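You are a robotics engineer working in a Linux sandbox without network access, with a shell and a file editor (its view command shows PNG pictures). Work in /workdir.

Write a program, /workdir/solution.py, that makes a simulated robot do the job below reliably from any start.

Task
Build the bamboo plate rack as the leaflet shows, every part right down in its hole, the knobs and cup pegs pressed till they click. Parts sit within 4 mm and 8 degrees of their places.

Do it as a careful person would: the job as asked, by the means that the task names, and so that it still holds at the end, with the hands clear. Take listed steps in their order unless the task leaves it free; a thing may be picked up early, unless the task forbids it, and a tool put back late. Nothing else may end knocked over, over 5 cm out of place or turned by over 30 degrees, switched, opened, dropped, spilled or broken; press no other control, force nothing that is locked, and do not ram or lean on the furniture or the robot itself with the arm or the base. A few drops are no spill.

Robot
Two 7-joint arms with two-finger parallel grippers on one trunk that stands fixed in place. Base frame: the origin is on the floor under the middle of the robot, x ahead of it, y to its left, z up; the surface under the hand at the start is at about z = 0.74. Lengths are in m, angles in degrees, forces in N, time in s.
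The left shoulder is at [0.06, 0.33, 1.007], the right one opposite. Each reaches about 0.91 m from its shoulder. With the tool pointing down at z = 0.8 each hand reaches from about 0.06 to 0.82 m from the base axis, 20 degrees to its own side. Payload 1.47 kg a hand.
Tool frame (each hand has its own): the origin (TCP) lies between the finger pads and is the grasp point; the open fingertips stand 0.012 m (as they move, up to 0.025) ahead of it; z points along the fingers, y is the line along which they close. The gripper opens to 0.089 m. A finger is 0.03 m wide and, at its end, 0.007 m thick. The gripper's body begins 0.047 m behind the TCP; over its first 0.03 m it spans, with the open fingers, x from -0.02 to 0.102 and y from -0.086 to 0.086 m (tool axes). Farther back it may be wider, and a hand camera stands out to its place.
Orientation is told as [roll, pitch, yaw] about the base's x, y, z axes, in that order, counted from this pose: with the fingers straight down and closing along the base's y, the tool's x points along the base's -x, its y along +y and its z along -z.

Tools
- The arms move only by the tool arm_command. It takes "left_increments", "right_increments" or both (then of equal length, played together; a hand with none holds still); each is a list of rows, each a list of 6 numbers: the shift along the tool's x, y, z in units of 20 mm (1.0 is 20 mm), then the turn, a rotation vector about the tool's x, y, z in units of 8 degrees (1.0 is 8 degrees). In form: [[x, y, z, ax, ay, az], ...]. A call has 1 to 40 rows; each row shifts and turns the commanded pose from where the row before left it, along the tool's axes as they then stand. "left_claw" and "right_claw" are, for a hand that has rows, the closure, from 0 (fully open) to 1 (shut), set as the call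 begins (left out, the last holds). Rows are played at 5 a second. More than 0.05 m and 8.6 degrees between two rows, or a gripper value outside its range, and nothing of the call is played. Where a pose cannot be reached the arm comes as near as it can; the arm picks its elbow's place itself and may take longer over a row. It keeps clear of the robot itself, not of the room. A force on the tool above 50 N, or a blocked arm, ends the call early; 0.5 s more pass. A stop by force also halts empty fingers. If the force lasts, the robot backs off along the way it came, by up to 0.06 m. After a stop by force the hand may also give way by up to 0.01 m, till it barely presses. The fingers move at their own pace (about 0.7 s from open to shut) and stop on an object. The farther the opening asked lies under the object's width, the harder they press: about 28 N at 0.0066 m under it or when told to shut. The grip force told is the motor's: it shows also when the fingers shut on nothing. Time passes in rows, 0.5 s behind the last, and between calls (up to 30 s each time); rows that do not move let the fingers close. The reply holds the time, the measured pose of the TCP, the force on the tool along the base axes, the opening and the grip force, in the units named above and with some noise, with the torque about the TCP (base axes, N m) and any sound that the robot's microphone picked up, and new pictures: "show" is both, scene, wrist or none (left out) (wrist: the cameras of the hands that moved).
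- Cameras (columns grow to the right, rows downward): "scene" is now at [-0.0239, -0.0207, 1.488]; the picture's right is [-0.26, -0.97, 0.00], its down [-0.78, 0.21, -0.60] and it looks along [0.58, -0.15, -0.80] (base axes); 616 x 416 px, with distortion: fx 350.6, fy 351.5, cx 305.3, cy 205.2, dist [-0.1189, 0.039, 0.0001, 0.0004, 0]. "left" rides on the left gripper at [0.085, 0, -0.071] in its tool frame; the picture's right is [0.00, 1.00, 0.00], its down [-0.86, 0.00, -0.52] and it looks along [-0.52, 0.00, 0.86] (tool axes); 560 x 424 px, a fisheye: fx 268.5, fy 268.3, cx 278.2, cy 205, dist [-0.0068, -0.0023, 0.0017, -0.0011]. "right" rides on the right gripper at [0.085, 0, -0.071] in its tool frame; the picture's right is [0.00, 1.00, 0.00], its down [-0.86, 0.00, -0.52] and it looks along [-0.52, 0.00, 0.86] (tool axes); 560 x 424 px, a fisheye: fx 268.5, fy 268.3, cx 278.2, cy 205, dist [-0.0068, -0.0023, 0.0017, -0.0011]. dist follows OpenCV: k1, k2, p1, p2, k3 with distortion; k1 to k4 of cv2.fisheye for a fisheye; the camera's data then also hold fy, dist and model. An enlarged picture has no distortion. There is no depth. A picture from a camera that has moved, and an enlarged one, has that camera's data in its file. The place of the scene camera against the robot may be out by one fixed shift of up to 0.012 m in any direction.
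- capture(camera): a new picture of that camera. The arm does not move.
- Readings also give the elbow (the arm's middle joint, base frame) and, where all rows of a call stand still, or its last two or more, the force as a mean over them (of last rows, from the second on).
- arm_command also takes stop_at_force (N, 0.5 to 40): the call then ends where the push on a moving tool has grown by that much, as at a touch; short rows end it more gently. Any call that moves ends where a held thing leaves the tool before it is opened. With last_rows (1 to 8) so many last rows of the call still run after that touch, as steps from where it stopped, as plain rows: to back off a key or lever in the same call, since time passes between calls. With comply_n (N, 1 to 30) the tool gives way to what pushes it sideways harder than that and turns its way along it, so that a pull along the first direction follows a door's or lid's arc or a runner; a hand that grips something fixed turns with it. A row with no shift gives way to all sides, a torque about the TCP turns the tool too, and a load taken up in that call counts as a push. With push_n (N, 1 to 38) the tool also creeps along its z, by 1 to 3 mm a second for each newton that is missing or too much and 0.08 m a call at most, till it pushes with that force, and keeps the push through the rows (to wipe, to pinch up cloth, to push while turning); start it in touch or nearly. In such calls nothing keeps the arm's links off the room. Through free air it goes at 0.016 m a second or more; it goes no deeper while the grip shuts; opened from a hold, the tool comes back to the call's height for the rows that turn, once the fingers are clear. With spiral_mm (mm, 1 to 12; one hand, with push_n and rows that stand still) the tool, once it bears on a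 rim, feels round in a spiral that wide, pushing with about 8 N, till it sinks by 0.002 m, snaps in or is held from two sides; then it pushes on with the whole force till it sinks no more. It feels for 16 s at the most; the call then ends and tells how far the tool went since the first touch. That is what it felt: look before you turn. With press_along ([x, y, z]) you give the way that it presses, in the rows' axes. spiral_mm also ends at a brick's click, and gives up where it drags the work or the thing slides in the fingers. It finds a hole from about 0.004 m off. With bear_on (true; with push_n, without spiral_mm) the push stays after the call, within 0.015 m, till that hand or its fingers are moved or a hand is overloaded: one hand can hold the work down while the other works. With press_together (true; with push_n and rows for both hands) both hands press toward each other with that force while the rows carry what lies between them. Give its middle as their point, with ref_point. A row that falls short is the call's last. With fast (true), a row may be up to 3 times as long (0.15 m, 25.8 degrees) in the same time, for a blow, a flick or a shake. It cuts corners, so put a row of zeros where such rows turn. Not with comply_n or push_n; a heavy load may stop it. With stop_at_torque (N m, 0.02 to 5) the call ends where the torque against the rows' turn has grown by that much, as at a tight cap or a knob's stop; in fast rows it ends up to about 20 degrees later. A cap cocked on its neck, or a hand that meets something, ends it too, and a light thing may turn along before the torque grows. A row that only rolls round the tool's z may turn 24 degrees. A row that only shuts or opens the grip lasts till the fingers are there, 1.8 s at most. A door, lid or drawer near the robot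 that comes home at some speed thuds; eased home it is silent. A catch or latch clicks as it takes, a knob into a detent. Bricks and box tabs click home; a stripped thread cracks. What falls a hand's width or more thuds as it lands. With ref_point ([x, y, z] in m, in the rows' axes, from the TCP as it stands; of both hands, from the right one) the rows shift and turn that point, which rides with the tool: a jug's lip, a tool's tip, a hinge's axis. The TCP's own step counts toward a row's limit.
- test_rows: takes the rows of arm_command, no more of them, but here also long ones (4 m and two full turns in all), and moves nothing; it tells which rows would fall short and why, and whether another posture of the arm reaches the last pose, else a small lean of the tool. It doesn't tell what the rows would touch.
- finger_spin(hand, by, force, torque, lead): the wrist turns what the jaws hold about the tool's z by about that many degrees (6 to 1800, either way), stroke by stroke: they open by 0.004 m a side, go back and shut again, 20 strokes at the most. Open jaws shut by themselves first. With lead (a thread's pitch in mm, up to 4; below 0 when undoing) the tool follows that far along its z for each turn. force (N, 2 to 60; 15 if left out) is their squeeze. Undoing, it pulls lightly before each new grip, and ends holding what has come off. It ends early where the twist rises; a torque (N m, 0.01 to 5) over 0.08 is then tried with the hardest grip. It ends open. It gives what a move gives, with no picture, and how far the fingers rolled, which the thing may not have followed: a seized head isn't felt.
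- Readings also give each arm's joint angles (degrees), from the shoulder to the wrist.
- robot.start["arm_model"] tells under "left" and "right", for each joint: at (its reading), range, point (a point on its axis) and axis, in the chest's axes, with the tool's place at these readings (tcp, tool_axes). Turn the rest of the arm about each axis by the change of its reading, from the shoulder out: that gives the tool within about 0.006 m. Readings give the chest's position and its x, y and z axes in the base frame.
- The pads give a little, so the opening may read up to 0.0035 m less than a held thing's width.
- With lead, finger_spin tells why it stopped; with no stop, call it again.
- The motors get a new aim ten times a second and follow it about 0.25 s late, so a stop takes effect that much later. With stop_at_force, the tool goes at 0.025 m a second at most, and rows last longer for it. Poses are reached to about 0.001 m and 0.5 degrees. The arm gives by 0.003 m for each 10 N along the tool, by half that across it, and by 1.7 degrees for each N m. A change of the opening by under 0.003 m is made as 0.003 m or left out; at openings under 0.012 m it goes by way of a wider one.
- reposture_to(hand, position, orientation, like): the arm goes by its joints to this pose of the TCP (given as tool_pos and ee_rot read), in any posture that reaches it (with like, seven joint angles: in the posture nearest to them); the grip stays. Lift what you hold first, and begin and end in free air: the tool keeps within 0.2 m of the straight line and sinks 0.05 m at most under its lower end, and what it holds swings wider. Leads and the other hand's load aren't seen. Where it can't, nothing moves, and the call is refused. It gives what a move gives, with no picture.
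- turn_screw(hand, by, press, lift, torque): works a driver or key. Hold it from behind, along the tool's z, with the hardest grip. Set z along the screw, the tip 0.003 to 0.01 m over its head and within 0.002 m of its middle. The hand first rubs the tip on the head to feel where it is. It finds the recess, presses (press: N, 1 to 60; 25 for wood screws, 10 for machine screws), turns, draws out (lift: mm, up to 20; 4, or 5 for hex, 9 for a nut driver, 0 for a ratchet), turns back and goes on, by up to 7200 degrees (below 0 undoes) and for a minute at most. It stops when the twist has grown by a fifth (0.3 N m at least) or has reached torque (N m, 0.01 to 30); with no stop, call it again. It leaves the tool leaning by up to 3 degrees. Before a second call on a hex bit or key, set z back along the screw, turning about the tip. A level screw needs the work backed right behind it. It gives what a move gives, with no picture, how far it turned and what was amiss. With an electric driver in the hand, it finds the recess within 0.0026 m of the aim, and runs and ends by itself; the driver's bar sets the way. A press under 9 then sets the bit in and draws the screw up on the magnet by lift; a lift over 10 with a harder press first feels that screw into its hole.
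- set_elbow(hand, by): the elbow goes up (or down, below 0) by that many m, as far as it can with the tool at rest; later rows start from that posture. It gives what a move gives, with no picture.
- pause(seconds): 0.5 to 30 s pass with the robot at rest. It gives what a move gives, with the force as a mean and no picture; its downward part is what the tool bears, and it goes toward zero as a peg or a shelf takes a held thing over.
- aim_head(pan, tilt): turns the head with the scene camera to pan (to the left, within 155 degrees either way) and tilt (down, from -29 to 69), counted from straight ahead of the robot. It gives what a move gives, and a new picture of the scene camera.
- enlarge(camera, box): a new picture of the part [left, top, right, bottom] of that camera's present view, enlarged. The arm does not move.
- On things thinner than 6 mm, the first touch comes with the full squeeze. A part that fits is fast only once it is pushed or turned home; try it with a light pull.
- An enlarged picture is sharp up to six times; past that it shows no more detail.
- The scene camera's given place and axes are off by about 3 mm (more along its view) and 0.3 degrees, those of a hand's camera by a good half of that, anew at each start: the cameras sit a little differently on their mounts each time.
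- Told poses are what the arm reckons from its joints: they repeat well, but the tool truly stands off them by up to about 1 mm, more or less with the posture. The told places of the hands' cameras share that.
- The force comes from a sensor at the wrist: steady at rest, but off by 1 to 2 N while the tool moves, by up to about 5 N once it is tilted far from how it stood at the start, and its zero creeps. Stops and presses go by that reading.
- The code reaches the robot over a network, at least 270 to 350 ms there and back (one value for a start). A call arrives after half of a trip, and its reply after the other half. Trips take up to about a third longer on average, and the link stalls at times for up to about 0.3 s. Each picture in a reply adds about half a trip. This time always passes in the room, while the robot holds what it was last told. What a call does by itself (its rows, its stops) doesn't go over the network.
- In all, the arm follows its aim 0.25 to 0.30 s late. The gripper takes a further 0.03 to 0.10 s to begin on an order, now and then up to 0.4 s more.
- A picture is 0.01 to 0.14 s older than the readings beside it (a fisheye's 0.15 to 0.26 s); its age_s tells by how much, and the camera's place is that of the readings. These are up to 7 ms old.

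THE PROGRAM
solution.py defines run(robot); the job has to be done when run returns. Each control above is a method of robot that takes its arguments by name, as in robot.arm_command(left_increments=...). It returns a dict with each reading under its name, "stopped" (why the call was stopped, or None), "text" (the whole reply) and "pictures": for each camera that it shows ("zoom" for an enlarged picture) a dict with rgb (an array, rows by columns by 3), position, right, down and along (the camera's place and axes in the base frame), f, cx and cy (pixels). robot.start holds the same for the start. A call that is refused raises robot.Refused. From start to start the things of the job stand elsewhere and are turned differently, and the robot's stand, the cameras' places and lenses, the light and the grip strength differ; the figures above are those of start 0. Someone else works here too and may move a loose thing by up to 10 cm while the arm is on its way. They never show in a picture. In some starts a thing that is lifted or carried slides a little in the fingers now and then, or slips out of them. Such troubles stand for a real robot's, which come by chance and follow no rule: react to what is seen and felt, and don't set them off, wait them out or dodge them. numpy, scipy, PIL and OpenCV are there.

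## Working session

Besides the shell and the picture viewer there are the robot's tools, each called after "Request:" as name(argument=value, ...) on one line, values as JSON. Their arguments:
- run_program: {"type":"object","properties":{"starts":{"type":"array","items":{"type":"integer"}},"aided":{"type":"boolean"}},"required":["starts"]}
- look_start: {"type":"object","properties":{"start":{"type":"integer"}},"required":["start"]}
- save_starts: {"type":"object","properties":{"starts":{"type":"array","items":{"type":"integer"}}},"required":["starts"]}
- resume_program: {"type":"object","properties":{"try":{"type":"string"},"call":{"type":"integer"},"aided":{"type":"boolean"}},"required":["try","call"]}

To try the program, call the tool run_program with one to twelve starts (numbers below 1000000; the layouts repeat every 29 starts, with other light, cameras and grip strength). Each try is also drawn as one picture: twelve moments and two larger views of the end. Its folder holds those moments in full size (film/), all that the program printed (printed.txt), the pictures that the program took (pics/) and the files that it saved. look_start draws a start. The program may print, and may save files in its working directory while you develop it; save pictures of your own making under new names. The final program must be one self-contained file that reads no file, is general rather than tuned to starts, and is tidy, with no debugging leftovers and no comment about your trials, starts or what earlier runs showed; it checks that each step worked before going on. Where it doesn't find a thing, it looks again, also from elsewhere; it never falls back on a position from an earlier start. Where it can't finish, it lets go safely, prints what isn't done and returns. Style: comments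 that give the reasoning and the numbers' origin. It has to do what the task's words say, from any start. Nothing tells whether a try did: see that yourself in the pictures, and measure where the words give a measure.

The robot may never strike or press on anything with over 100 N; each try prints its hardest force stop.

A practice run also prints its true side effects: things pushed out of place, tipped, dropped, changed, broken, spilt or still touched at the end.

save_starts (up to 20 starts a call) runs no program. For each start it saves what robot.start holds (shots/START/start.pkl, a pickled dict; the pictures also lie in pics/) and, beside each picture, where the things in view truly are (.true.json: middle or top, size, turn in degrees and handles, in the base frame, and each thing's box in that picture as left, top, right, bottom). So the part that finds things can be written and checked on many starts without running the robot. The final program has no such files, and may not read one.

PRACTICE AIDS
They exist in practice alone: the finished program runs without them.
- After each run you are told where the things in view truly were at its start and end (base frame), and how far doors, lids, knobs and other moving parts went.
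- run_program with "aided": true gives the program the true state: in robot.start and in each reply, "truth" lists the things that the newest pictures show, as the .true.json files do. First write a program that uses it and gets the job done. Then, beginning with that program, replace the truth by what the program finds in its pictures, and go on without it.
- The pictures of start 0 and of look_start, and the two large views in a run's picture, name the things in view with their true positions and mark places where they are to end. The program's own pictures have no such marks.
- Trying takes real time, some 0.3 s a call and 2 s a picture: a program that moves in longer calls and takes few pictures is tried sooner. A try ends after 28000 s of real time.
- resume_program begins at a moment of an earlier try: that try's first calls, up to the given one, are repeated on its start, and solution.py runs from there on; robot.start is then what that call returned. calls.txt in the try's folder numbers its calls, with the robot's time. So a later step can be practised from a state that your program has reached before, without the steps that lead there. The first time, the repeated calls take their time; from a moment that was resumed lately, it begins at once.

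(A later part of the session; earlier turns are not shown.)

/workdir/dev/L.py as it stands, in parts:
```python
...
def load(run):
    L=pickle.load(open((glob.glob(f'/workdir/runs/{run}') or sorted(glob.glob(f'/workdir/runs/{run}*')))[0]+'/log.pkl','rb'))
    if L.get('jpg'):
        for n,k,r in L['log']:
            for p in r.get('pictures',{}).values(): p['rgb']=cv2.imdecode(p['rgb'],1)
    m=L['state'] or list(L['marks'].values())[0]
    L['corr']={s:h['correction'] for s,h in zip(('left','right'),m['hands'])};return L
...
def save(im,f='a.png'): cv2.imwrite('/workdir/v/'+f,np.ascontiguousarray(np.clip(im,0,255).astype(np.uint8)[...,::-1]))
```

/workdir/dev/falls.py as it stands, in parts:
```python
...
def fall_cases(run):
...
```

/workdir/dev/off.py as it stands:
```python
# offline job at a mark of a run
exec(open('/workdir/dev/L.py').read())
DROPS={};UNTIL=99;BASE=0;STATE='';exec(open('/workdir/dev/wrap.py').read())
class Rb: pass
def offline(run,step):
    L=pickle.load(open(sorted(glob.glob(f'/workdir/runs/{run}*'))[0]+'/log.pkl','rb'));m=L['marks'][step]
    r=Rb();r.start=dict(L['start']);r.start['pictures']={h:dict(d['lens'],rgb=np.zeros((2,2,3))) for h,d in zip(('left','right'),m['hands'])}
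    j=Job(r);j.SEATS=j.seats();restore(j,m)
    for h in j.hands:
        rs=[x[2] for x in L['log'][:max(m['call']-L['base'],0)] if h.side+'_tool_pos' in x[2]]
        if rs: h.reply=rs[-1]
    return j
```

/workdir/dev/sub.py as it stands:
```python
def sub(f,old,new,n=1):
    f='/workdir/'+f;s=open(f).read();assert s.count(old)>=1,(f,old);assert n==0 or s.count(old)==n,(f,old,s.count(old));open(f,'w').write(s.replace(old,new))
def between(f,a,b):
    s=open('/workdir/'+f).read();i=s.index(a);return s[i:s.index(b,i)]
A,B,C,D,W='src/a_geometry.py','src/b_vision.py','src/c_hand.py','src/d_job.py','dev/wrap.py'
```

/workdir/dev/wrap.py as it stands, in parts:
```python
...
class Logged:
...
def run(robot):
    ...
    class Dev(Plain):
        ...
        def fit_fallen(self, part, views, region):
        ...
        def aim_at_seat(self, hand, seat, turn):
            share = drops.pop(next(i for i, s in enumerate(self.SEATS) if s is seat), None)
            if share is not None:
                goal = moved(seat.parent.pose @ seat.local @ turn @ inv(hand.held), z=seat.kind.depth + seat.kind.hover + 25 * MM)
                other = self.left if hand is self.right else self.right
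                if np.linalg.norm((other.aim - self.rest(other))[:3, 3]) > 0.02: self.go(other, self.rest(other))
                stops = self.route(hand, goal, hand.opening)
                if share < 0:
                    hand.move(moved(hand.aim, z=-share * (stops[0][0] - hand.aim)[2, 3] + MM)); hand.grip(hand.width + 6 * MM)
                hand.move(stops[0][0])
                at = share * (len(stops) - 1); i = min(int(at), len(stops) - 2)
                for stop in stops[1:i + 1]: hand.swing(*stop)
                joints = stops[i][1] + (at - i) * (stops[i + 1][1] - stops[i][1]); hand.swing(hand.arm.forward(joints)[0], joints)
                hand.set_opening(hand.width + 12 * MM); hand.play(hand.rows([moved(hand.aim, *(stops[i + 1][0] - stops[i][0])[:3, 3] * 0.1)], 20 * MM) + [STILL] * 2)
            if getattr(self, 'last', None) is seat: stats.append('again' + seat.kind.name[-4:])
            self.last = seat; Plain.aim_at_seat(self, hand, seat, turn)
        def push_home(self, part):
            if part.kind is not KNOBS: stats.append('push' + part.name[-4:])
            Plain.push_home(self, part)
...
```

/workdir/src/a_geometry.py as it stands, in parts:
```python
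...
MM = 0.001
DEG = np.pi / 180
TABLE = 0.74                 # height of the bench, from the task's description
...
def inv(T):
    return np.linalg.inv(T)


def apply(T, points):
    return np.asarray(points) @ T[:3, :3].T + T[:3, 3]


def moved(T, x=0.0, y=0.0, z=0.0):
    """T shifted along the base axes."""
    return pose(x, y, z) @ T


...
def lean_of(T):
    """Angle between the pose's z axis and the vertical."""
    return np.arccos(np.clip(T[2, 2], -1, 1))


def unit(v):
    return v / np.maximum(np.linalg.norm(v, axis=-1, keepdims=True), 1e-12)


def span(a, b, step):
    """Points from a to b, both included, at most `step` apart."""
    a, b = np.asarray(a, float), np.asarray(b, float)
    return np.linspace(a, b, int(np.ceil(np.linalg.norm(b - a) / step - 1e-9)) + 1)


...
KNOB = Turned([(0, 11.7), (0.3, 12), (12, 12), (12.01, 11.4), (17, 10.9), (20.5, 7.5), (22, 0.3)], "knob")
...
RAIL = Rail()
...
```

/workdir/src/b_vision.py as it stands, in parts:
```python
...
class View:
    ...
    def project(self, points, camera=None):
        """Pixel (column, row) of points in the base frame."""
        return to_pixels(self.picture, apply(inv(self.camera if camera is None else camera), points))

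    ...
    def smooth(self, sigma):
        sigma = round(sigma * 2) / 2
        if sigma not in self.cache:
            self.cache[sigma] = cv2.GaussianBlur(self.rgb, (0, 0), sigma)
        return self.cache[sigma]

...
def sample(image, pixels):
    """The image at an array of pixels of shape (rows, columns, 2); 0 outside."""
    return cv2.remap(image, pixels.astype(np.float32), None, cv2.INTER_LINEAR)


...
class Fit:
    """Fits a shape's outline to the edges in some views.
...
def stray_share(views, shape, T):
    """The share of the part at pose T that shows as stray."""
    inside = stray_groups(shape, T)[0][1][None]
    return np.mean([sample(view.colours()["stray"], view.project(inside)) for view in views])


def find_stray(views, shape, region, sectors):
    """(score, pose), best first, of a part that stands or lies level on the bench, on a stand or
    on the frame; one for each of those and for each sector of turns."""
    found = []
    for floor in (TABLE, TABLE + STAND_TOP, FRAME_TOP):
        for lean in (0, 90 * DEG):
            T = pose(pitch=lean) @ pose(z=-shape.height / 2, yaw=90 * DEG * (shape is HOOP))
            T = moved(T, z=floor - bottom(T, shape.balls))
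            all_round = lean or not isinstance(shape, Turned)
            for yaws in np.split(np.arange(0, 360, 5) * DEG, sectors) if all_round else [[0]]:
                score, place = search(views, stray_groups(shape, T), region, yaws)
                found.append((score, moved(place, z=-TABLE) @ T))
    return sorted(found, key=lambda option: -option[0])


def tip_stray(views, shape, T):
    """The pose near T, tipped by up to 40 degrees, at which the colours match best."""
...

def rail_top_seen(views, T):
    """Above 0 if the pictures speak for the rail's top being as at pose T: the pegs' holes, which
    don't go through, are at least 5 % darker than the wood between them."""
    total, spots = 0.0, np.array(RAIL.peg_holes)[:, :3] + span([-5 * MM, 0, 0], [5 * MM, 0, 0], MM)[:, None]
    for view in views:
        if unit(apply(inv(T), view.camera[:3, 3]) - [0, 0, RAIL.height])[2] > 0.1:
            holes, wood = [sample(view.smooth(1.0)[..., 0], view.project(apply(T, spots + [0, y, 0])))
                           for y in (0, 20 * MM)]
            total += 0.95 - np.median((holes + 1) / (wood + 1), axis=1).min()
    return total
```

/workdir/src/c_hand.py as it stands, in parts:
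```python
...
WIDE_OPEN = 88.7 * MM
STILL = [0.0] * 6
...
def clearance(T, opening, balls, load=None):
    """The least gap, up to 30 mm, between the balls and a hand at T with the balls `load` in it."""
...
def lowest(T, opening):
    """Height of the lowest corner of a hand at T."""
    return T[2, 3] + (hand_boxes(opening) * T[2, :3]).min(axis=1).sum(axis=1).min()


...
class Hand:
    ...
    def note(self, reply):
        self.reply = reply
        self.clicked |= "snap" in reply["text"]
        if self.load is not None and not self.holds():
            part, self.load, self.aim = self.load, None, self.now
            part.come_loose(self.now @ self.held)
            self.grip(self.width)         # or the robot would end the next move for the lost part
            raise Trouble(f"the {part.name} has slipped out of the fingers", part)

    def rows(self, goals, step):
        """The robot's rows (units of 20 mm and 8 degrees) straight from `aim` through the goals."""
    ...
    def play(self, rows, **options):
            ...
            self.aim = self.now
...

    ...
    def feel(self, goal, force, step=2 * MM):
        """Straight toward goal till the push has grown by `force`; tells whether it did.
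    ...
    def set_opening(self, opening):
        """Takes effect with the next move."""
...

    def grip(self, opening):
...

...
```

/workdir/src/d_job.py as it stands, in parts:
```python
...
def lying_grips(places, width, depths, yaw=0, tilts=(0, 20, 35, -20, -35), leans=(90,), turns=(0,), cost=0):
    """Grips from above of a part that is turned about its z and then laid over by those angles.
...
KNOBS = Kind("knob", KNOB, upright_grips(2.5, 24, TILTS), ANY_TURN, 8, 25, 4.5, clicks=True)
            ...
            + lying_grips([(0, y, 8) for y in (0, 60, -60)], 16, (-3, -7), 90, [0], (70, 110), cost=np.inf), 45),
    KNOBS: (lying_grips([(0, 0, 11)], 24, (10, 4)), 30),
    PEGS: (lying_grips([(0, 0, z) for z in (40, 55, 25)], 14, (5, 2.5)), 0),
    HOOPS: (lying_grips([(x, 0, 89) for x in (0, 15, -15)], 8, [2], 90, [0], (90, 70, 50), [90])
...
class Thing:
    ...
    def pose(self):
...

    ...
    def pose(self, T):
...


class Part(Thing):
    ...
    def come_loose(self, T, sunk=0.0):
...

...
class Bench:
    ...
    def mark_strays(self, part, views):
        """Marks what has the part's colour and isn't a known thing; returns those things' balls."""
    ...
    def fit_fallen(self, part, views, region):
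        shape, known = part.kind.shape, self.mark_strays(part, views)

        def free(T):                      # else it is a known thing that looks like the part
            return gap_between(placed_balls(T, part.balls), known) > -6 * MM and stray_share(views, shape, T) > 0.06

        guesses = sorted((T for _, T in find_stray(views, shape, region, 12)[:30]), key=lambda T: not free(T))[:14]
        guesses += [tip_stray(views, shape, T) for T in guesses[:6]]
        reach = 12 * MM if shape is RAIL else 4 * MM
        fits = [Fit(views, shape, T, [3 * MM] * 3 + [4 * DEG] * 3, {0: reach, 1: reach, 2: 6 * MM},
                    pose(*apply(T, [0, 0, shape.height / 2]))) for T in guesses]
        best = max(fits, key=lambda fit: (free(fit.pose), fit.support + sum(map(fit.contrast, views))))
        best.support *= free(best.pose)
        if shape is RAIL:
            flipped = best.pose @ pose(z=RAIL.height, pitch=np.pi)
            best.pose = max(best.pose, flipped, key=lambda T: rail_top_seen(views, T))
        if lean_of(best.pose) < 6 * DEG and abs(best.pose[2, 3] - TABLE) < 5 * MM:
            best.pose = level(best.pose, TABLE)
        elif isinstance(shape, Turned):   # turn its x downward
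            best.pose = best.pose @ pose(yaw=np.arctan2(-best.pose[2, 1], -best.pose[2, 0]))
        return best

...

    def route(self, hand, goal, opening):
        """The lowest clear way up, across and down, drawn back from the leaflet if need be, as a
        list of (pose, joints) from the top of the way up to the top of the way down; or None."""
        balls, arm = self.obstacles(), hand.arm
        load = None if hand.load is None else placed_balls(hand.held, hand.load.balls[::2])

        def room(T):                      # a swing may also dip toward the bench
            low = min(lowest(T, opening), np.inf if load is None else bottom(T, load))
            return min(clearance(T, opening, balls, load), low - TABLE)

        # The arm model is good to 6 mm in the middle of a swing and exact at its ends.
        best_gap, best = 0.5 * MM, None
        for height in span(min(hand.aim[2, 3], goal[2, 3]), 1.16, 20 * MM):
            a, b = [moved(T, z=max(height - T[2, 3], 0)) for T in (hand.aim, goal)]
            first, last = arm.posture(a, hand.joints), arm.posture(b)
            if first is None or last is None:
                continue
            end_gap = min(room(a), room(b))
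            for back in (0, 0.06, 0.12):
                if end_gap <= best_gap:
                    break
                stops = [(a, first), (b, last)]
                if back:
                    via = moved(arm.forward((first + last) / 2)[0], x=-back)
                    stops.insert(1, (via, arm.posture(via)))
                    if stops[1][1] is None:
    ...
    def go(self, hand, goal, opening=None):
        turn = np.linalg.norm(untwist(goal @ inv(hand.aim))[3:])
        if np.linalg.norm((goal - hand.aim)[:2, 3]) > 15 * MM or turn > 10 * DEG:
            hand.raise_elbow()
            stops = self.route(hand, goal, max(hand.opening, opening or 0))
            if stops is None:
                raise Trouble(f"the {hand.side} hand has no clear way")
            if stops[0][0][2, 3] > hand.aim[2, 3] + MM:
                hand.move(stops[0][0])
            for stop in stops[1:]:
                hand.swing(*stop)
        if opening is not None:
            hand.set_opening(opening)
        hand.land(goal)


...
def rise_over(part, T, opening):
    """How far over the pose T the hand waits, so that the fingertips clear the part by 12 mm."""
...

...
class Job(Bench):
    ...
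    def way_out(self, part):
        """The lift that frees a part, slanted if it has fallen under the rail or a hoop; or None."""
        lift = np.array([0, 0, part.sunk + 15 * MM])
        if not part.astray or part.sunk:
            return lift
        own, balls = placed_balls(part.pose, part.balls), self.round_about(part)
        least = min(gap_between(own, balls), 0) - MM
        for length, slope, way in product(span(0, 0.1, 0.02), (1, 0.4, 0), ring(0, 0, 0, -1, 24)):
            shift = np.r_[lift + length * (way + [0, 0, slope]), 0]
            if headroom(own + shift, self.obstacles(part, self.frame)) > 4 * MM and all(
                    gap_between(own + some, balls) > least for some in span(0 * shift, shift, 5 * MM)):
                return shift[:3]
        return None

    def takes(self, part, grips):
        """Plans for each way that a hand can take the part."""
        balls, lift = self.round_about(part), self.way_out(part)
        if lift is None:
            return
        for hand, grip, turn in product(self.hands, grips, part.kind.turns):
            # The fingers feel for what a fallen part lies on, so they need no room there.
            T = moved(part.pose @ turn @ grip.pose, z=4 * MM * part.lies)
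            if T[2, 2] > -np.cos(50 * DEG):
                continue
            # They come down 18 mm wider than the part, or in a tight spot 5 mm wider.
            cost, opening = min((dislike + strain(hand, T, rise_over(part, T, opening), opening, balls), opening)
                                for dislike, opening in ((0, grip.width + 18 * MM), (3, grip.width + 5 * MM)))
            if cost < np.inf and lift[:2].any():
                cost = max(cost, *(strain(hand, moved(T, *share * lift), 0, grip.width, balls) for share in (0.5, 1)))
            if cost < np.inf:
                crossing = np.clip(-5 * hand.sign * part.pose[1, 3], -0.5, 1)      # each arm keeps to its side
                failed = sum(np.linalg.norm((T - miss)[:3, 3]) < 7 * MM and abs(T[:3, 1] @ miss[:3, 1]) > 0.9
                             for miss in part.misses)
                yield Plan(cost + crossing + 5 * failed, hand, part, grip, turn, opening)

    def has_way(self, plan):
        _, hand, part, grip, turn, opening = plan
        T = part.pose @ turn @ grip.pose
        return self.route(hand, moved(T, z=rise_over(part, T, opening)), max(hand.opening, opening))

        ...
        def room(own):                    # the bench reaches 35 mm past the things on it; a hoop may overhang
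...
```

```bash
cd /workdir; cat > ev.sh <<'E'
#!/bin/bash
# ev.sh run step [width]: the events of a step
d=$(ls -d /workdir/runs/$1* | head -1); awk -v s="==== step $2 " 'index($0,"==== step")==1{p=index($0,s)==1} p' $d/trace.txt | grep -v "miss \[\| capture \| enlarge " | sed -E "s/ J \[[^]]*\]//; s/'(t_claw|eft_claw|ght_claw)': /c/; s/stopped in row/STOP/; s/\{|\}|'//g; s/, /,/g" | cut -c1-${3:-150}
E
chmod +x ev.sh; ./ev.sh 035_start2 9 | grep -v "n=0\|w 0.0888" | sed -n 4,48p
```

```text
    fit_335_48_sight wood [-3.33 -1.93 -0.06 | -0.02 0.04 0.89] sup 0.97 sw -0.05 n=184
336 t=709.9 l n=1 [0.3479,0.1889,0.8695] [-12.1,0.1,84.9] F [-0.6,0.4,0.1] w 0.0257 0.1 c0.71 
337 t=711.8 l n=5 [0.3484,0.1889,0.8473] [-12.1,0.1,84.8] F [-0.5,0.5,-0.2] w 0.0257 0.1 at_force: 5,c0.71 
338 t=713.5 l n=3 [0.3484,0.1888,0.8483] [-12.1,0.1,84.9] F [-0.9,0.3,-0.2] w 0.0082 27.7 c1.0 
339 t=715.6 l n=6 [0.3482,0.1887,0.8791] [-12.1,0.1,84.8] F [-0.6,0.5,-0.8] w 0.0082 27.3 c1.0 
340 t=717.6 l n=3 [0.3481,0.1889,0.953] [-12.1,0.2,84.8] F [-0.4,-0.1,-0.2] w 0.0082 27.8 c1.0 
341 t=719.3 l n=3 [0.3482,0.1889,0.9527] [-12.1,0.1,84.8] F [-0.5,-0.1,-0.7] w 0.0144 0.0 c0.84 
342 t=721.0 l n=3 [0.3483,0.1889,0.9527] [-12.1,0.1,84.8] F [-0.5,-0.1,-0.7] w 0.009 0.0 c0.91 
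!!!! TROUBLE the hoop has slipped out of the fingers
345 t=726.5 l n=3 [0.3296,0.1988,1.0201] [0.0,0.1,4.1] F [0.0,0.5,-0.2] w 0.0889 0.0 c0.0 
348 t=731.4 l n=3 [0.3297,0.199,1.0201] [0.1,-0.1,94.0] F [-0.6,0.2,0.0] w 0.0889 0.0 c0.0 
351 t=736.2 l n=3 [0.3297,0.1989,1.02] [0.1,-0.1,-175.8] F [-0.6,-0.1,-0.2] w 0.0889 0.1 c0.0 
   fallen 17 [0.3707,0.1871,0.798] lean 26 c[68,72,77] s0.89
   truth [(plate hoop,[0.371,0.187,0.799],26)]
354 t=761.7 l n=3 [0.3906,0.1853,0.881] [6.0,0.0,85.1] F [-0.7,0.3,0.2] w 0.0265 0.1 c0.71 
    fit_355_49_sight wood [-0.38 0.02 0.13 | 0.12 0.17 0.07] sup 0.97 sw -0.04 n=273
356 t=763.7 l n=1 [0.3904,0.1854,0.8734] [6.4,0.0,85.1] F [-0.5,0.3,0.1] w 0.0265 0.1 c0.71 
357 t=765.7 l n=5 [0.3909,0.1853,0.8507] [6.4,0.0,85.1] F [-0.5,0.2,0.3] w 0.0265 0.0 at_force: 5,c0.71 
358 t=772.1 l n=3 [0.3912,0.1853,0.851] [6.3,0.0,85.1] F [-0.2,0.0,0.1] w 0.014 27.6 c1.0 
359 t=773.8 l n=3 [0.3912,0.1853,0.851] [6.3,0.0,85.1] F [-0.5,0.2,-0.2] w 0.0265 0.0 c0.71 
360 t=775.3 l n=3 [0.3911,0.1852,0.8807] [6.2,0.0,85.1] F [-0.8,0.1,0.0] w 0.0265 0.1 c0.71 
!!!! TROUBLE the fingers missed the hoop
363 t=780.6 l n=3 [0.3342,0.2038,1.0202] [-0.1,0.2,5.2] F [-0.5,0.0,-0.2] w 0.0885 0.2 c0.0 
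366 t=785.6 l n=3 [0.3343,0.2036,1.0203] [0.0,0.0,95.2] F [-0.5,0.0,0.1] w 0.0885 0.0 c0.0 
369 t=790.5 l n=3 [0.3343,0.2036,1.0204] [0.0,0.0,-174.7] F [-0.6,0.2,-0.4] w 0.0885 0.0 c0.0 
   fallen 17 [0.3687,0.1871,0.7986] lean 24 c[70,71,74] s0.84
   truth [(plate hoop,[0.37,0.187,0.799],24)]
372 t=814.9 l n=3 [0.3943,0.1849,0.8853] [-35.5,-0.1,-95.1] F [-0.6,0.6,0.7] w 0.0261 0.0 c0.71 
    fit_373_50_sight wood [0.39 -0.04 -0.00 | 0.03 0.12 -0.00] sup 1.00 sw 0.02 n=109
374 t=817.0 l n=1 [0.3948,0.1844,0.8773] [-35.6,-0.1,-95.1] F [-0.4,0.7,1.3] w 0.0261 0.1 c0.71 
375 t=819.1 l n=6 [0.3948,0.1843,0.8497] [-35.5,-0.1,-95.1] F [-0.5,0.6,1.0] w 0.0261 0.3 at_force: 5,c0.71 
376 t=825.5 l n=3 [0.395,0.1843,0.8499] [-35.5,-0.1,-95.1] F [-0.4,0.6,1.1] w 0.0156 28.1 c1.0 
377 t=827.3 l n=3 [0.395,0.1843,0.8499] [-35.5,-0.1,-95.1] F [-0.5,0.6,0.9] w 0.0261 0.0 c0.71 
378 t=829.0 l n=4 [0.395,0.1846,0.8862] [-35.4,-0.1,-95.1] F [-0.7,0.4,0.6] w 0.0265 0.0 c0.71 
!!!! TROUBLE the fingers missed the hoop
380 t=830.9 l n=1 [0.3948,0.1843,0.9057] [-35.6,-0.1,-95.1] F [-0.3,0.3,1.0] w 0.0265 0.2 c0.71 
382 t=839.0 l n=3 [0.3331,0.2038,1.0196] [0.1,-0.1,5.3] F [-0.5,-0.1,0.0] w 0.0889 0.0 c0.0 
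385 t=843.8 l n=3 [0.333,0.204,1.02] [0.1,-0.2,95.1] F [-0.6,0.4,0.3] w 0.0889 0.1 c0.0 
388 t=848.6 l n=3 [0.3329,0.2041,1.02] [0.0,-0.2,-174.8] F [-0.5,0.5,0.5] w 0.0889 0.0 c0.0 
   fallen 19 [0.366,0.1876,0.7992] lean 20 c[70,74,76] s0.87
   truth [(plate hoop,[0.367,0.188,0.8],20)]
391 t=873.0 l n=3 [0.4342,0.1808,0.8772] [-12.2,0.0,-95.2] F [-0.5,0.4,0.6] w 0.0257 0.0 c0.71 
    fit_392_51_sight wood [1.01 1.20 -0.13 | 0.06 -0.03 -0.03] sup 0.99 sw -0.06 n=208
393 t=875.0 l n=1 [0.4346,0.1821,0.8692] [-12.3,0.0,-95.2] F [-0.6,0.1,0.0] w 0.0257 0.1 c0.71 
394 t=876.8 l n=5 [0.435,0.182,0.8475] [-12.2,0.0,-95.2] F [-0.5,0.2,0.5] w 0.0257 0.1 at_force: 5,c0.71 
```

```bash
cd /workdir; ./ev.sh 035_start2 15 175 | grep -v "w 0.088" | sed -n 1,34p
```

```text
(no output)
```

```bash
cd /workdir; grep -n "====" runs/035_start2/trace.txt | tail -2; ./ev.sh 035_start2 14 175 | grep -v "w 0.088" | sed -n 1,30p
```

```text
613:==== step 13 hoop call 489
641:==== step 14 hoop call 510
==== step 14 hoop call 510
!!!! TROUBLE no hand reaches both a hoop and its seat
512 t=1121.2 l n=0 [0.3318,0.2039,1.0202] [-0.2,-0.1,5.0] F [-0.4,0.1,-0.2] w 0.0183 0.0  
   fallen 15 [0.369,0.1874,0.7985] lean 24 c[70,71,74] s0.86
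   truth [(plate hoop,[0.37,0.188,0.799],24)]
522 t=1156.7 l n=3 [0.3875,0.1859,0.8827] [-4.0,-0.2,-95.2] F [-0.9,0.1,0.2] w 0.0257 0.1 c0.71 
    fit_523_72_sight wood [0.01 -0.06 0.17 | 0.06 0.15 0.01] sup 0.98 sw 0.01 n=324
524 t=1159.1 l n=1 [0.3872,0.1857,0.8739] [-4.1,-0.1,-95.2] F [-1.1,-0.2,0.0] w 0.0257 0.0 c0.71 
525 t=1161.0 l n=5 [0.3872,0.1859,0.8523] [-4.1,-0.1,-95.2] F [-0.8,-0.1,-0.2] w 0.0257 0.0 at_force: 5,c0.71 
526 t=1162.9 l n=3 [0.3876,0.1858,0.8525] [-4.0,-0.2,-95.2] F [0.2,0.0,0.2] w 0.0082 27.9 c1.0 
527 t=1164.5 l n=3 [0.3875,0.1861,0.8674] [-4.1,-0.2,-95.1] F [-0.9,0.0,-1.5] w 0.0082 28.2 c1.0 
528 t=1166.5 l n=3 [0.3874,0.1857,0.9455] [-4.1,-0.2,-95.1] F [-0.9,-0.2,-2.1] w 0.0082 27.3 c1.0 
529 t=1172.3 l n=0 [0.5159,-0.019,0.9534] [19.6,-1.1,1.9] F [-1.7,0.4,8.4] w 0.0254 27.3  
530 t=1173.9 l n=3 [0.5149,-0.0168,0.9451] [20.1,0.0,0.3] F [-0.5,0.7,0.2] w 0.0137 17.1 c0.91 
!!!! TROUBLE the hoop has slipped out of the fingers
532 t=1176.1 l n=2 [0.5155,-0.0167,0.9833] [20.2,0.0,0.2] F [-0.8,0.6,0.3] w 0.0137 17.3 c0.91 
533 t=1178.5 l n=0 [0.3598,0.4398,1.0803] [0.2,0.0,50.1] F [-0.5,0.3,0.1] w 0.0137 16.7  
534 t=1180.0 l n=3 [0.36,0.4397,1.0802] [0.2,0.1,50.0] F [-0.9,0.5,0.2] w 0.0137 17.1 c0.91 
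535 t=1183.0 r n=0 [0.484,-0.0378,1.0193] [0.0,0.0,4.6] F [-0.5,-0.7,0.1] w 0.0238 0.1  
   fallen 15 [0.5367,-0.0059,0.7752] lean 89 c[56,49,53] s0.59
   truth [(plate hoop,[0.527,-0.051,0.807],0)]
546 t=1225.5 l n=0 [0.3802,0.3594,1.0801] [0.0,-0.3,35.3] F [-1.0,0.1,0.2] w 0.0133 15.3  
   fallen 6 [0.5364,-0.0096,0.7763] lean 89 c[53,45,49] s0.53
   truth [(plate hoop,[0.527,-0.051,0.807],0)]
   fallen 17 [0.5368,-0.0112,0.7761] lean 106 c[42,49,54] s0.44
   truth [(plate hoop,[0.527,-0.051,0.807],0)]
   fallen 0 [0.5368,-0.0034,0.7757] lean 91 c[49,57,45] s0.53
   truth [(plate hoop,[0.527,-0.051,0.807],0)]
!!!! TROUBLE the fallen hoop cant be found
   fallen 4 [0.5367,-0.0058,0.7754] lean 89 c[55,48,52] s0.59
```

```bash
cd /workdir; ./ev.sh 035_start13 3 140 | grep -v "w 0.088\|n=0" | sed -n 3,34p; python3 - <<'E'
import cv2,glob,numpy as np
f=sorted(glob.glob('/workdir/runs/035_start13/fallen*'));print(f[1:3])
f2=sorted(glob.glob('/workdir/runs/035_start0/fallen*'));print(f2[4:6])
cv2.imwrite('/workdir/v/a.jpg',cv2.resize(np.vstack([cv2.imread(x) for x in f[1:2]+f2[4:5]]),None,fx=0.85,fy=0.85))
E
```

```text
119 t=265.8 l n=3 [0.4023,-0.2582,0.8023] [-0.1,-8.0,-120.0] F [0.6,0.3,0.1] w 0.0416 0.0 c0.53 
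    fit_120_20_sight knob [0.90 -0.46 -0.05 | 0.00 0.05 0.00] sup 0.96 sw -0.16 n=279
121 t=267.5 l n=1 [0.4027,-0.2589,0.7943] [0.0,-8.0,-120.0] F [0.5,0.5,0.4] w 0.0416 0.0 c0.53 
122 t=269.6 l n=6 [0.4023,-0.258,0.7679] [-0.1,-8.0,-120.0] F [0.9,0.4,-0.1] w 0.0416 0.1 at_force: 5,c0.53 
123 t=271.3 l n=3 [0.4023,-0.258,0.7681] [-0.1,-8.0,-120.0] F [0.8,0.5,-0.2] w 0.0236 27.9 c1.0 
124 t=272.8 l n=3 [0.4033,-0.2583,0.7836] [-0.1,-8.0,-120.0] F [0.7,0.6,-0.2] w 0.0236 27.7 c1.0 
125 t=274.2 l n=1 [0.4027,-0.2585,0.8033] [-0.1,-8.0,-120.0] F [0.6,0.0,-0.1] w 0.0236 28.3 c1.0 
126 t=275.9 l n=3 [0.4027,-0.2585,0.8033] [-0.1,-8.0,-120.0] F [0.7,0.3,0.1] w 0.0296 0.0 c0.66 
127 t=277.5 l n=3 [0.4027,-0.2585,0.8033] [-0.1,-8.0,-120.0] F [0.9,0.3,0.1] w 0.0236 0.0 c0.73 
!!!! TROUBLE the knob has slipped out of the fingers
129 t=279.5 l n=2 [0.4029,-0.2589,0.8425] [0.0,-8.0,-119.9] F [0.1,0.3,-0.7] w 0.0236 0.1 c0.73 
131 t=287.2 l n=3 [0.3601,0.4397,1.0802] [-0.1,0.2,50.2] F [0.5,0.6,0.1] w 0.0236 0.1 c0.73 
   fallen 10 [0.4415,-0.2609,0.7608] lean 3 c[80,78,79] s0.98
   truth [(post knob,[0.442,-0.261,0.751],180)]
144 t=323.5 l n=3 [0.4404,-0.2609,0.8133] [3.1,-7.0,-120.3] F [0.7,0.3,-0.2] w 0.0416 0.1 c0.53 
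    fit_145_21_sight knob [1.60 3.14 0.02 | 0.02 -0.02 0.00] sup 0.49 sw 0.11 n=146
!!!! TROUBLE the knob isnt where it was
148 t=332.4 l n=3 [0.3601,0.4397,1.0795] [0.2,0.1,50.3] F [0.5,0.2,0.0] w 0.0416 0.0 c0.53 
   fallen 12 [0.4417,-0.2607,0.7616] lean 1 c[78,79,79] s0.93
   truth [(post knob,[0.442,-0.261,0.751],180)]
161 t=365.7 l n=3 [0.4424,-0.2607,0.8136] [-1.2,-7.4,-23.7] F [0.1,0.0,-0.2] w 0.0416 0.0 c0.53 
    fit_162_22_sight knob [-4.90 1.98 0.02 | 0.01 0.02 -0.00] sup 0.44 sw 0.14 n=129
!!!! TROUBLE the knob isnt where it was
165 t=371.1 l n=3 [0.3598,0.4399,1.0801] [0.1,-0.2,50.2] F [0.3,-0.1,0.0] w 0.0416 0.1 c0.53 
   fallen 12 [0.4416,-0.2607,0.7609] lean 1 c[79,79,79] s0.98
   truth [(post knob,[0.442,-0.261,0.751],180)]
178 t=407.8 l n=3 [0.4412,-0.2603,0.8135] [1.2,-8.1,-117.7] F [0.4,0.2,-0.2] w 0.0416 0.0 c0.53 
    fit_179_23_sight knob [1.73 3.41 0.02 | 0.02 -0.02 0.00] sup 0.49 sw 0.14 n=141
!!!! TROUBLE the knob isnt where it was
182 t=416.7 l n=3 [0.3596,0.4403,1.0801] [-0.1,0.1,50.3] F [0.4,0.2,0.1] w 0.0416 0.2 c0.53 
   fallen 12 [0.4414,-0.2609,0.7608] lean 1 c[79,79,79] s0.98
   truth [(post knob,[0.442,-0.261,0.751],180)]
['/workdir/runs/035_start13/fallen_140.jpg', '/workdir/runs/035_start13/fallen_157.jpg']
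['/workdir/runs/035_start0/fallen_472.jpg', '/workdir/runs/035_start0/fallen_495.jpg']
```

View /workdir/v/a.jpg

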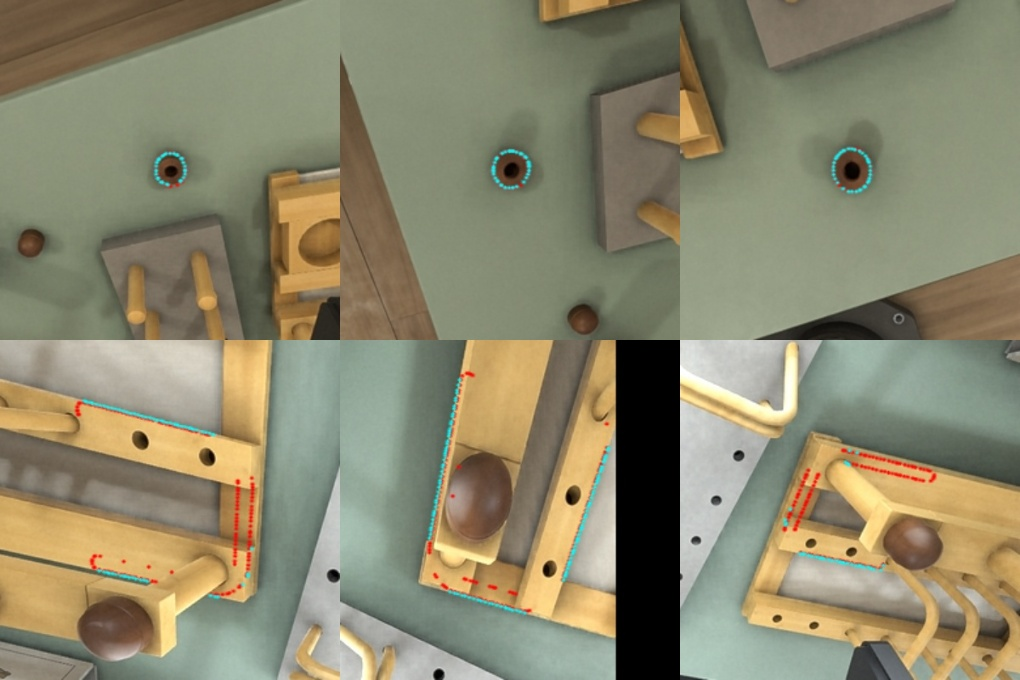

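```bash
cd /workdir; ./ev.sh 035_start12 16 200 | grep -v "w 0.088" | sed -n 1,32p; python3 -c "
import pickle,glob,json
d=json.load(open('/workdir/shots/12/pics/000_scene.true.json'));d=d if isinstance(d,list) else d.get('things',d)
print([(t['name'],t['centre']) for t in d if 'leaf' in t['name'] or 'pot' in t['name']])" 2>&1 | tail -1
```

```text
==== step 16 pot call 547
548 t=1144.9 l n=0 [0.36,0.4397,1.0799] [0.1,0.2,50.1] F [0.1,0.0,-0.2] w 0.0184 0.1  
549 t=1146.3 l n=3 [0.36,0.4395,1.0799] [0.2,0.2,50.2] F [0.0,0.0,0.1] w 0.0184 0.2 c0.8 
550 t=1150.3 r n=0 [0.4634,-0.4469,1.0882] [-8.6,7.6,177.9] F [-0.4,0.2,0.3] w 0.0236 0.0  
551 t=1153.9 r n=0 [0.6782,-0.4527,1.0414] [0.1,-22.0,45.1] F [-0.6,0.7,0.4] w 0.0236 0.1  
552 t=1156.4 r n=8 [0.6783,-0.4524,0.8658] [0.0,-22.0,45.1] F [-0.6,0.4,0.6] w 0.0287 0.0 c0.67 
    fit_553_78_sight pot [3.63 1.26 -0.15 | 0.19 -0.20 0.00] sup 0.90 sw 0.27 n=349
554 t=1158.2 r n=1 [0.6816,-0.4517,0.8569] [0.0,-22.0,45.2] F [-0.8,0.2,0.6] w 0.0287 0.0 c0.67 
555 t=1160.3 r n=6 [0.6819,-0.451,0.8325] [0.0,-22.0,45.2] F [-0.4,0.2,0.3] w 0.0287 0.1 at_force: 5,c0.67 
556 t=1162.2 r n=3 [0.6814,-0.4513,0.8321] [0.4,-22.4,45.0] F [-0.6,0.6,0.5] w 0.0124 27.8 c1.0 
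557 t=1163.6 r n=3 [0.6814,-0.4513,0.8472] [0.3,-22.4,45.0] F [0.0,0.1,0.1] w 0.0124 28.0 c1.0 
558 t=1167.1 r n=6 [0.6813,-0.4515,1.0155] [-0.1,-22.2,45.2] F [-0.4,0.2,-0.2] w 0.0124 28.2 c1.0 
559 t=1168.8 r n=3 [0.6815,-0.451,1.0156] [-0.2,-22.2,45.2] F [-0.3,0.4,0.7] w 0.0163 0.1 c0.81 heard: thud
560 t=1170.5 r n=3 [0.6815,-0.451,1.0156] [-0.2,-22.2,45.2] F [-0.4,0.2,0.7] w 0.0104 0.2 c0.88 
!!!! TROUBLE the pot has slipped out of the fingers
!!!! TROUBLE the right hand has no clear way
!!!! TROUBLE the right hand has no clear way
564 t=1173.5 l n=3 [0.3601,0.4395,1.08] [0.2,0.2,50.2] F [0.1,-0.2,-0.2] w 0.0184 0.0 c0.8 
565 t=1175.9 r n=3 [0.6817,-0.4513,1.0878] [-0.2,-22.2,45.2] F [-0.5,0.2,0.3] w 0.0104 0.2 c0.88 
566 t=1182.9 r n=0 [0.3604,-0.4393,1.0881] [0.0,0.1,-49.9] F [-0.5,0.5,0.8] w 0.0104 0.1  
567 t=1184.3 r n=3 [0.3604,-0.4395,1.0804] [0.0,0.1,-49.9] F [-0.5,0.4,0.9] w 0.0104 0.0 c0.88 
[('spoon pot', [0.699, -0.462, 0.782])]
```

```bash
cd /workdir; cat > /tmp/e.py <<'E'
exec(open('/workdir/dev/sub.py').read())
# route
sub(D,'''        def room(T):                      # a swing may also dip toward the bench
''','''        def room(T, opening=hand.opening):            # a swing may also dip toward the bench
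''')
sub(D,"end_gap = min(room(a), room(b))","end_gap = min(room(a), room(b), room(b, opening or hand.opening))")
sub(D,"    def route(self, hand, goal, opening):","    def route(self, hand, goal, opening=None):")
sub(D,"self.route(hand, goal, max(hand.opening, opening or 0))","self.route(hand, goal, opening)")
sub(D,"self.route(hand, moved(T, z=rise_over(part, T, opening)), max(hand.opening, opening))","self.route(hand, moved(T, z=rise_over(part, T, opening)), opening)")
# nothing else between the pads
sub(D,'''            if T[2, 2] > -np.cos(50 * DEG):
                continue
''','''            if T[2, 2] > -np.cos(50 * DEG) or clearance(T, grip.width, balls) < 0:
                continue
''')
sub(D,'''        lift = np.array([0, 0, part.sunk + 15 * MM])
        if not part.astray or part.sunk:
            return lift
''','''        lift = np.array([0, 0, part.sunk + 15 * MM])
        if not part.astray or part.sunk:
            return lift
        if not part.lies:                 # it may lean in a hole, where a straight lift would jam it
            lift = part.pose[:3, 2] * (part.kind.depth + 15 * MM)
''')
sub(C,'''            part.come_loose(self.now @ self.held)
            self.grip(self.width)         # or the robot would end the next move for the lost part
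''','''            self.play([STILL] * 3)        # or the robot would end the next move for the lost part
            if self.opening > 3 * MM:     # it still hangs on somehow, so set it down
                self.feel(moved(self.aim, z=TABLE - lowest(self.aim, self.opening)), 3)
            self.grip(max(self.width, self.opening + 5 * MM))
            part.come_loose(self.now @ self.held)
''')
# knob upside down
sub(B,'''        for lean in (0, 90 * DEG):
            T = pose(pitch=lean) @''','''        for lean in (0, 90, 180) if shape is KNOB else (0, 90):       # a knob also rests on its dome
            T = pose(pitch=lean * DEG) @''')
sub(B,"all_round = lean or not isinstance(shape, Turned)","all_round = lean == 90 or not isinstance(shape, Turned)")
s=open('/workdir/'+B).read();s=s[:s.index('def rail_top_seen')]+'''# Blind holes that tell which way up a part is: their mouths, the way they face, and a step to plain wood.
SOCKETS = {RAIL: (np.array(RAIL.peg_holes)[:, :3], [0, 0, 1], [0, 20 * MM, 0]),
           KNOB: (np.zeros((1, 3)), [0, 0, -1], [0, 8.5 * MM, 0])}


def sockets_seen(views, shape, T):
    """Above 0 if the pictures show the part's blind holes as at pose T: they are at least 5 %
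    darker than the wood beside them."""
    if shape not in SOCKETS:
        return 0.0
    mouths, facing, aside = SOCKETS[shape]
    total, spots = 0.0, mouths + span([-5 * MM, 0, 0], [5 * MM, 0, 0], MM)[:, None]
    for view in views:
        if unit(apply(inv(T), view.camera[:3, 3]) - mouths.mean(axis=0)) @ facing > 0.1:
            holes, wood = [sample(view.smooth(1.0)[..., 0], view.project(apply(T, at))) for at in (spots, spots + aside)]
            total += 0.95 - np.median((holes + 1) / (wood + 1), axis=1).min()
    return total
'''.replace("            holes, wood = [sample(view.smooth(1.0)[..., 0], view.project(apply(T, at))) for at in (spots, spots + aside)]\n","            red = view.smooth(1.0)[..., 0]\n            holes, wood = [sample(red, view.project(apply(T, points))) for points in (spots, spots + aside)]\n");open('/workdir/'+B,'w').write(s)
sub(D,'''        guesses = sorted((T for _, T in find_stray(views, shape, region, 12)[:30]), key=lambda T: not free(T))[:14]
        guesses += [tip_stray(views, shape, T) for T in guesses[:6]]
''','''        def merit(fit):
            hint = sockets_seen(views, shape, fit.pose) if shape is KNOB else 0       # its outline is nearly round
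            return free(fit.pose), fit.support + sum(map(fit.contrast, views)) + hint

        found = [T for _, T in find_stray(views, shape, region, 12)]
        guesses = sorted(found[:30], key=lambda T: not free(T))[:14]
        guesses += [tip_stray(views, shape, T) for T in guesses[:6]] + [T for T in found if T[2, 2] < -0.9]
''')
sub(D,"        best = max(fits, key=lambda fit: (free(fit.pose), fit.support + sum(map(fit.contrast, views))))\n","        best = max(fits, key=merit)\n")
sub(D,"key=lambda T: rail_top_seen(views, T))","key=lambda T: sockets_seen(views, shape, T))")
sub(B,'''    if shape not in SOCKETS:
        return 0.0
''','')
sub(D,'''    KNOBS: (lying_grips([(0, 0, 11)], 24, (10, 4)), 30),
''','''    KNOBS: (lying_grips([(0, 0, 11)], 24, (10, 4)) + lying_grips([(0, 0, 11)], 24, [6], leans=[170], cost=np.inf), 30),
''')
sub(W,"hand.grip(hand.width + 6 * MM)","hand.set_opening(hand.width + 6 * MM); hand.claw, keep = hand.claw, 1.0; self.dropping(hand)")
sub(W,"hand.set_opening(hand.width + 6 * MM); hand.claw, keep = hand.claw, 1.0; self.dropping(hand)","self.dropping(hand, [STILL] * 3, 6)")
sub(W,"hand.set_opening(hand.width + 12 * MM); hand.play(hand.rows([moved(hand.aim, *(stops[i + 1][0] - stops[i][0])[:3, 3] * 0.1)], 20 * MM) + [STILL] * 2)","self.dropping(hand, hand.rows([moved(hand.aim, *(stops[i + 1][0] - stops[i][0])[:3, 3] * 0.1)], 20 * MM) + [STILL] * 2, 12)")
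sub(W,"        def push_home(self, part):","""        def dropping(self, hand, rows, by):
            R.arm_command(**{hand.side + '_increments': rows, hand.side + '_claw': 1 - (hand.width + by * MM) / WIDE_OPEN})
            hand.play([STILL] * 3)
        def push_home(self, part):""")
E
python3 /tmp/e.py; awk 'length>120' src/*.py; K=$(grep -l "truth \[('post knob'" runs/0[23]*/trace.txt | xargs -n1 dirname | xargs -n1 basename | tr '\n' ' '); cat > /tmp/t2.py <<'E'
import sys;argv=sys.argv[1:];sys.argv=sys.argv[:1]
exec(open('/workdir/dev/falls.py').read())
for run in argv:
  last=None
  for i,(L,f,j,part,views,truth) in enumerate(fall_cases(run)):
    if part.kind is not KNOBS: continue
    t=min([t for t in truth if 'knob' in t['name']],key=lambda t:np.linalg.norm(t['centre']-f['pose'][:3,3]),default=None)
    if t is None or t==last or (last and t['centre']==last['centre']): continue
    last=t;best=j.fit_fallen(part,views,f['region']);mid=apply(best.pose,[0,0,.011])
    print(run,i,'err',np.round((mid-t['centre'])/MM),'lean %.0f (was %.0f) true %d'%(lean_of(best.pose)/DEG,lean_of(f['pose'])/DEG,t['tilt']),'s %.2f'%best.support,'hint %.2f'%sockets_seen(views,KNOB,best.pose))
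E
timeout 560 python3 /tmp/t2.py $K
```

```text
030_start16 0 err [-1.  1. -4.] lean 101 (was 1) true 0 s 0.67 hint 0.22
030_start17 4 err [-0. -1. -1.] lean 131 (was 94) true 100 s 0.64 hint 0.58
030_start2 3 err [1. 0. 0.] lean 0 (was 0) true 0 s 0.92 hint 0.00
030_start9 0 err [ 0. -1.  1.] lean 177 (was 2) true 180 s 0.79 hint 2.34
031_start10 1 err [-1.  0. -6.] lean 114 (was 88) true 0 s 0.60 hint 1.26
031_start10 2 err [ 0. -0. -1.] lean 116 (was 91) true 90 s 0.80 hint 0.28
031_start10 3 err [-0.  0. -9.] lean 178 (was 0) true 0 s 1.00 hint -1.22Traceback (most recent call last):
  File "/tmp/t2.py", line 5, in <module>
    for i,(L,f,j,part,views,truth) in enumerate(fall_cases(run)):
                                      ~~~~~~~~~^^^^^^^^^^^^^^^^^
  File "<string>", line 4, in fall_cases
  File "<string>", line 4, in load
FileNotFoundError: [Errno 2] No such file or directory: '/workdir/runs/031_start11/log.pkl'
```

```bash
cd /workdir; cat > /tmp/t3.py <<'E'
import sys;argv=sys.argv[1:];sys.argv=sys.argv[:1]
exec(open('/workdir/dev/falls.py').read())
allfits=[];init=Fit.__init__
def li(self,*a,**k): init(self,*a,**k);allfits.append(self)
Fit.__init__=li;rows=[]
for a in argv:
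  run,k=a.split(':')
  for i,(L,f,j,part,views,truth) in enumerate(fall_cases(run)):
    if i==int(k): break
  del allfits[:];best=j.fit_fallen(part,views,f['region']);known=j.mark_strays(part,views)
  print(a,[ (t['centre'],t['tilt']) for t in truth if 'knob' in t['name']])
  for n,fit in sorted(enumerate(allfits),key=lambda e:-(e[1].support+sum(map(e[1].contrast,views))))[:4]+[(-1,best)]:
    print('  ',n,np.round(apply(fit.pose,[0,0,.011]),3),'lean %.0f s %.2f c %.2f hint %.2f share %.2f'%(lean_of(fit.pose)/DEG,fit.support,sum(map(fit.contrast,views)),sockets_seen(views,KNOB,fit.pose),stray_share(views,KNOB,fit.pose)))
  ims=[]
  for v in views:
    u,w=np.clip(v.project(apply(best.pose,[0,0,.011])),0,559).astype(int);h=40
    ims.append(cv2.resize(np.pad(np.clip(v.rgb,0,255).astype(np.uint8),((h,h),(h,h),(0,0)))[w:w+2*h,u:u+2*h],(160,160),interpolation=cv2.INTER_CUBIC))
  rows.append(np.hstack(ims))
save(np.vstack([np.hstack(rows[k:k+2]) for k in range(0,len(rows),2)]))
E
timeout 560 python3 /tmp/t3.py 030_start16:0 031_start10:1 031_start10:3 030_start17:4
```

```text
030_start16:0 [([0.296, -0.204, 0.751], 0), ([0.504, -0.29, 0.771], 0)]
   12 [ 0.503 -0.288  0.77 ] lean 2 s 0.78 c 1.88 hint 0.00 share 0.76
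   14 [ 0.503 -0.289  0.767] lean 101 s 0.67 c 1.98 hint 0.22 share 0.72
   13 [ 0.503 -0.289  0.763] lean 178 s 0.75 c 1.78 hint -0.57 share 0.72
   20 [ 0.503 -0.289  0.763] lean 178 s 0.75 c 1.78 hint -0.57 share 0.72
   -1 [ 0.503 -0.289  0.767] lean 101 s 0.67 c 1.98 hint 0.22 share 0.72
031_start10:1 [([0.512, -0.026, 0.787], 0), ([0.654, -0.131, 0.895], 0)]
   21 [ 0.511 -0.026  0.778] lean 175 s 0.94 c 2.38 hint 0.23 share 0.57
   20 [ 0.511 -0.026  0.778] lean 176 s 0.91 c 2.37 hint 0.21 share 0.57
   2 [ 0.51  -0.025  0.782] lean 88 s 0.69 c 2.19 hint 0.29 share 0.52
   1 [ 0.513 -0.026  0.785] lean 90 s 0.65 c 2.21 hint 0.65 share 0.54
   -1 [ 0.511 -0.026  0.781] lean 114 s 0.60 c 2.05 hint 1.26 share 0.55
031_start10:3 [([0.417, -0.09, 0.751], 0), ([0.654, -0.131, 0.895], 0)]
   13 [ 0.417 -0.09   0.742] lean 178 s 1.00 c 2.44 hint -1.22 share 0.52
   20 [ 0.417 -0.09   0.742] lean 178 s 1.00 c 2.44 hint 0.12 share 0.52
   12 [ 0.417 -0.09   0.751] lean 1 s 1.00 c 2.44 hint 0.00 share 0.53
   7 [ 0.417 -0.089  0.748] lean 91 s 0.79 c 2.28 hint 0.31 share 0.42
   -1 [ 0.417 -0.09   0.742] lean 178 s 1.00 c 2.44 hint -1.22 share 0.52
030_start17:4 [([0.499, -0.317, 0.771], 100), ([0.577, 0.105, 0.895], 0)]
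   4 [ 0.498 -0.317  0.773] lean 92 s 0.72 c 1.85 hint 0.00 share 0.73
   12 [ 0.499 -0.317  0.773] lean 175 s 0.59 c 1.88 hint -0.12 share 0.80
   20 [ 0.499 -0.317  0.773] lean 175 s 0.59 c 1.88 hint -0.12 share 0.80
   8 [ 0.496 -0.319  0.772] lean 90 s 0.61 c 1.85 hint -0.14 share 0.62
   -1 [ 0.499 -0.318  0.77 ] lean 131 s 0.64 c 1.81 hint 0.58 share 0.76
```

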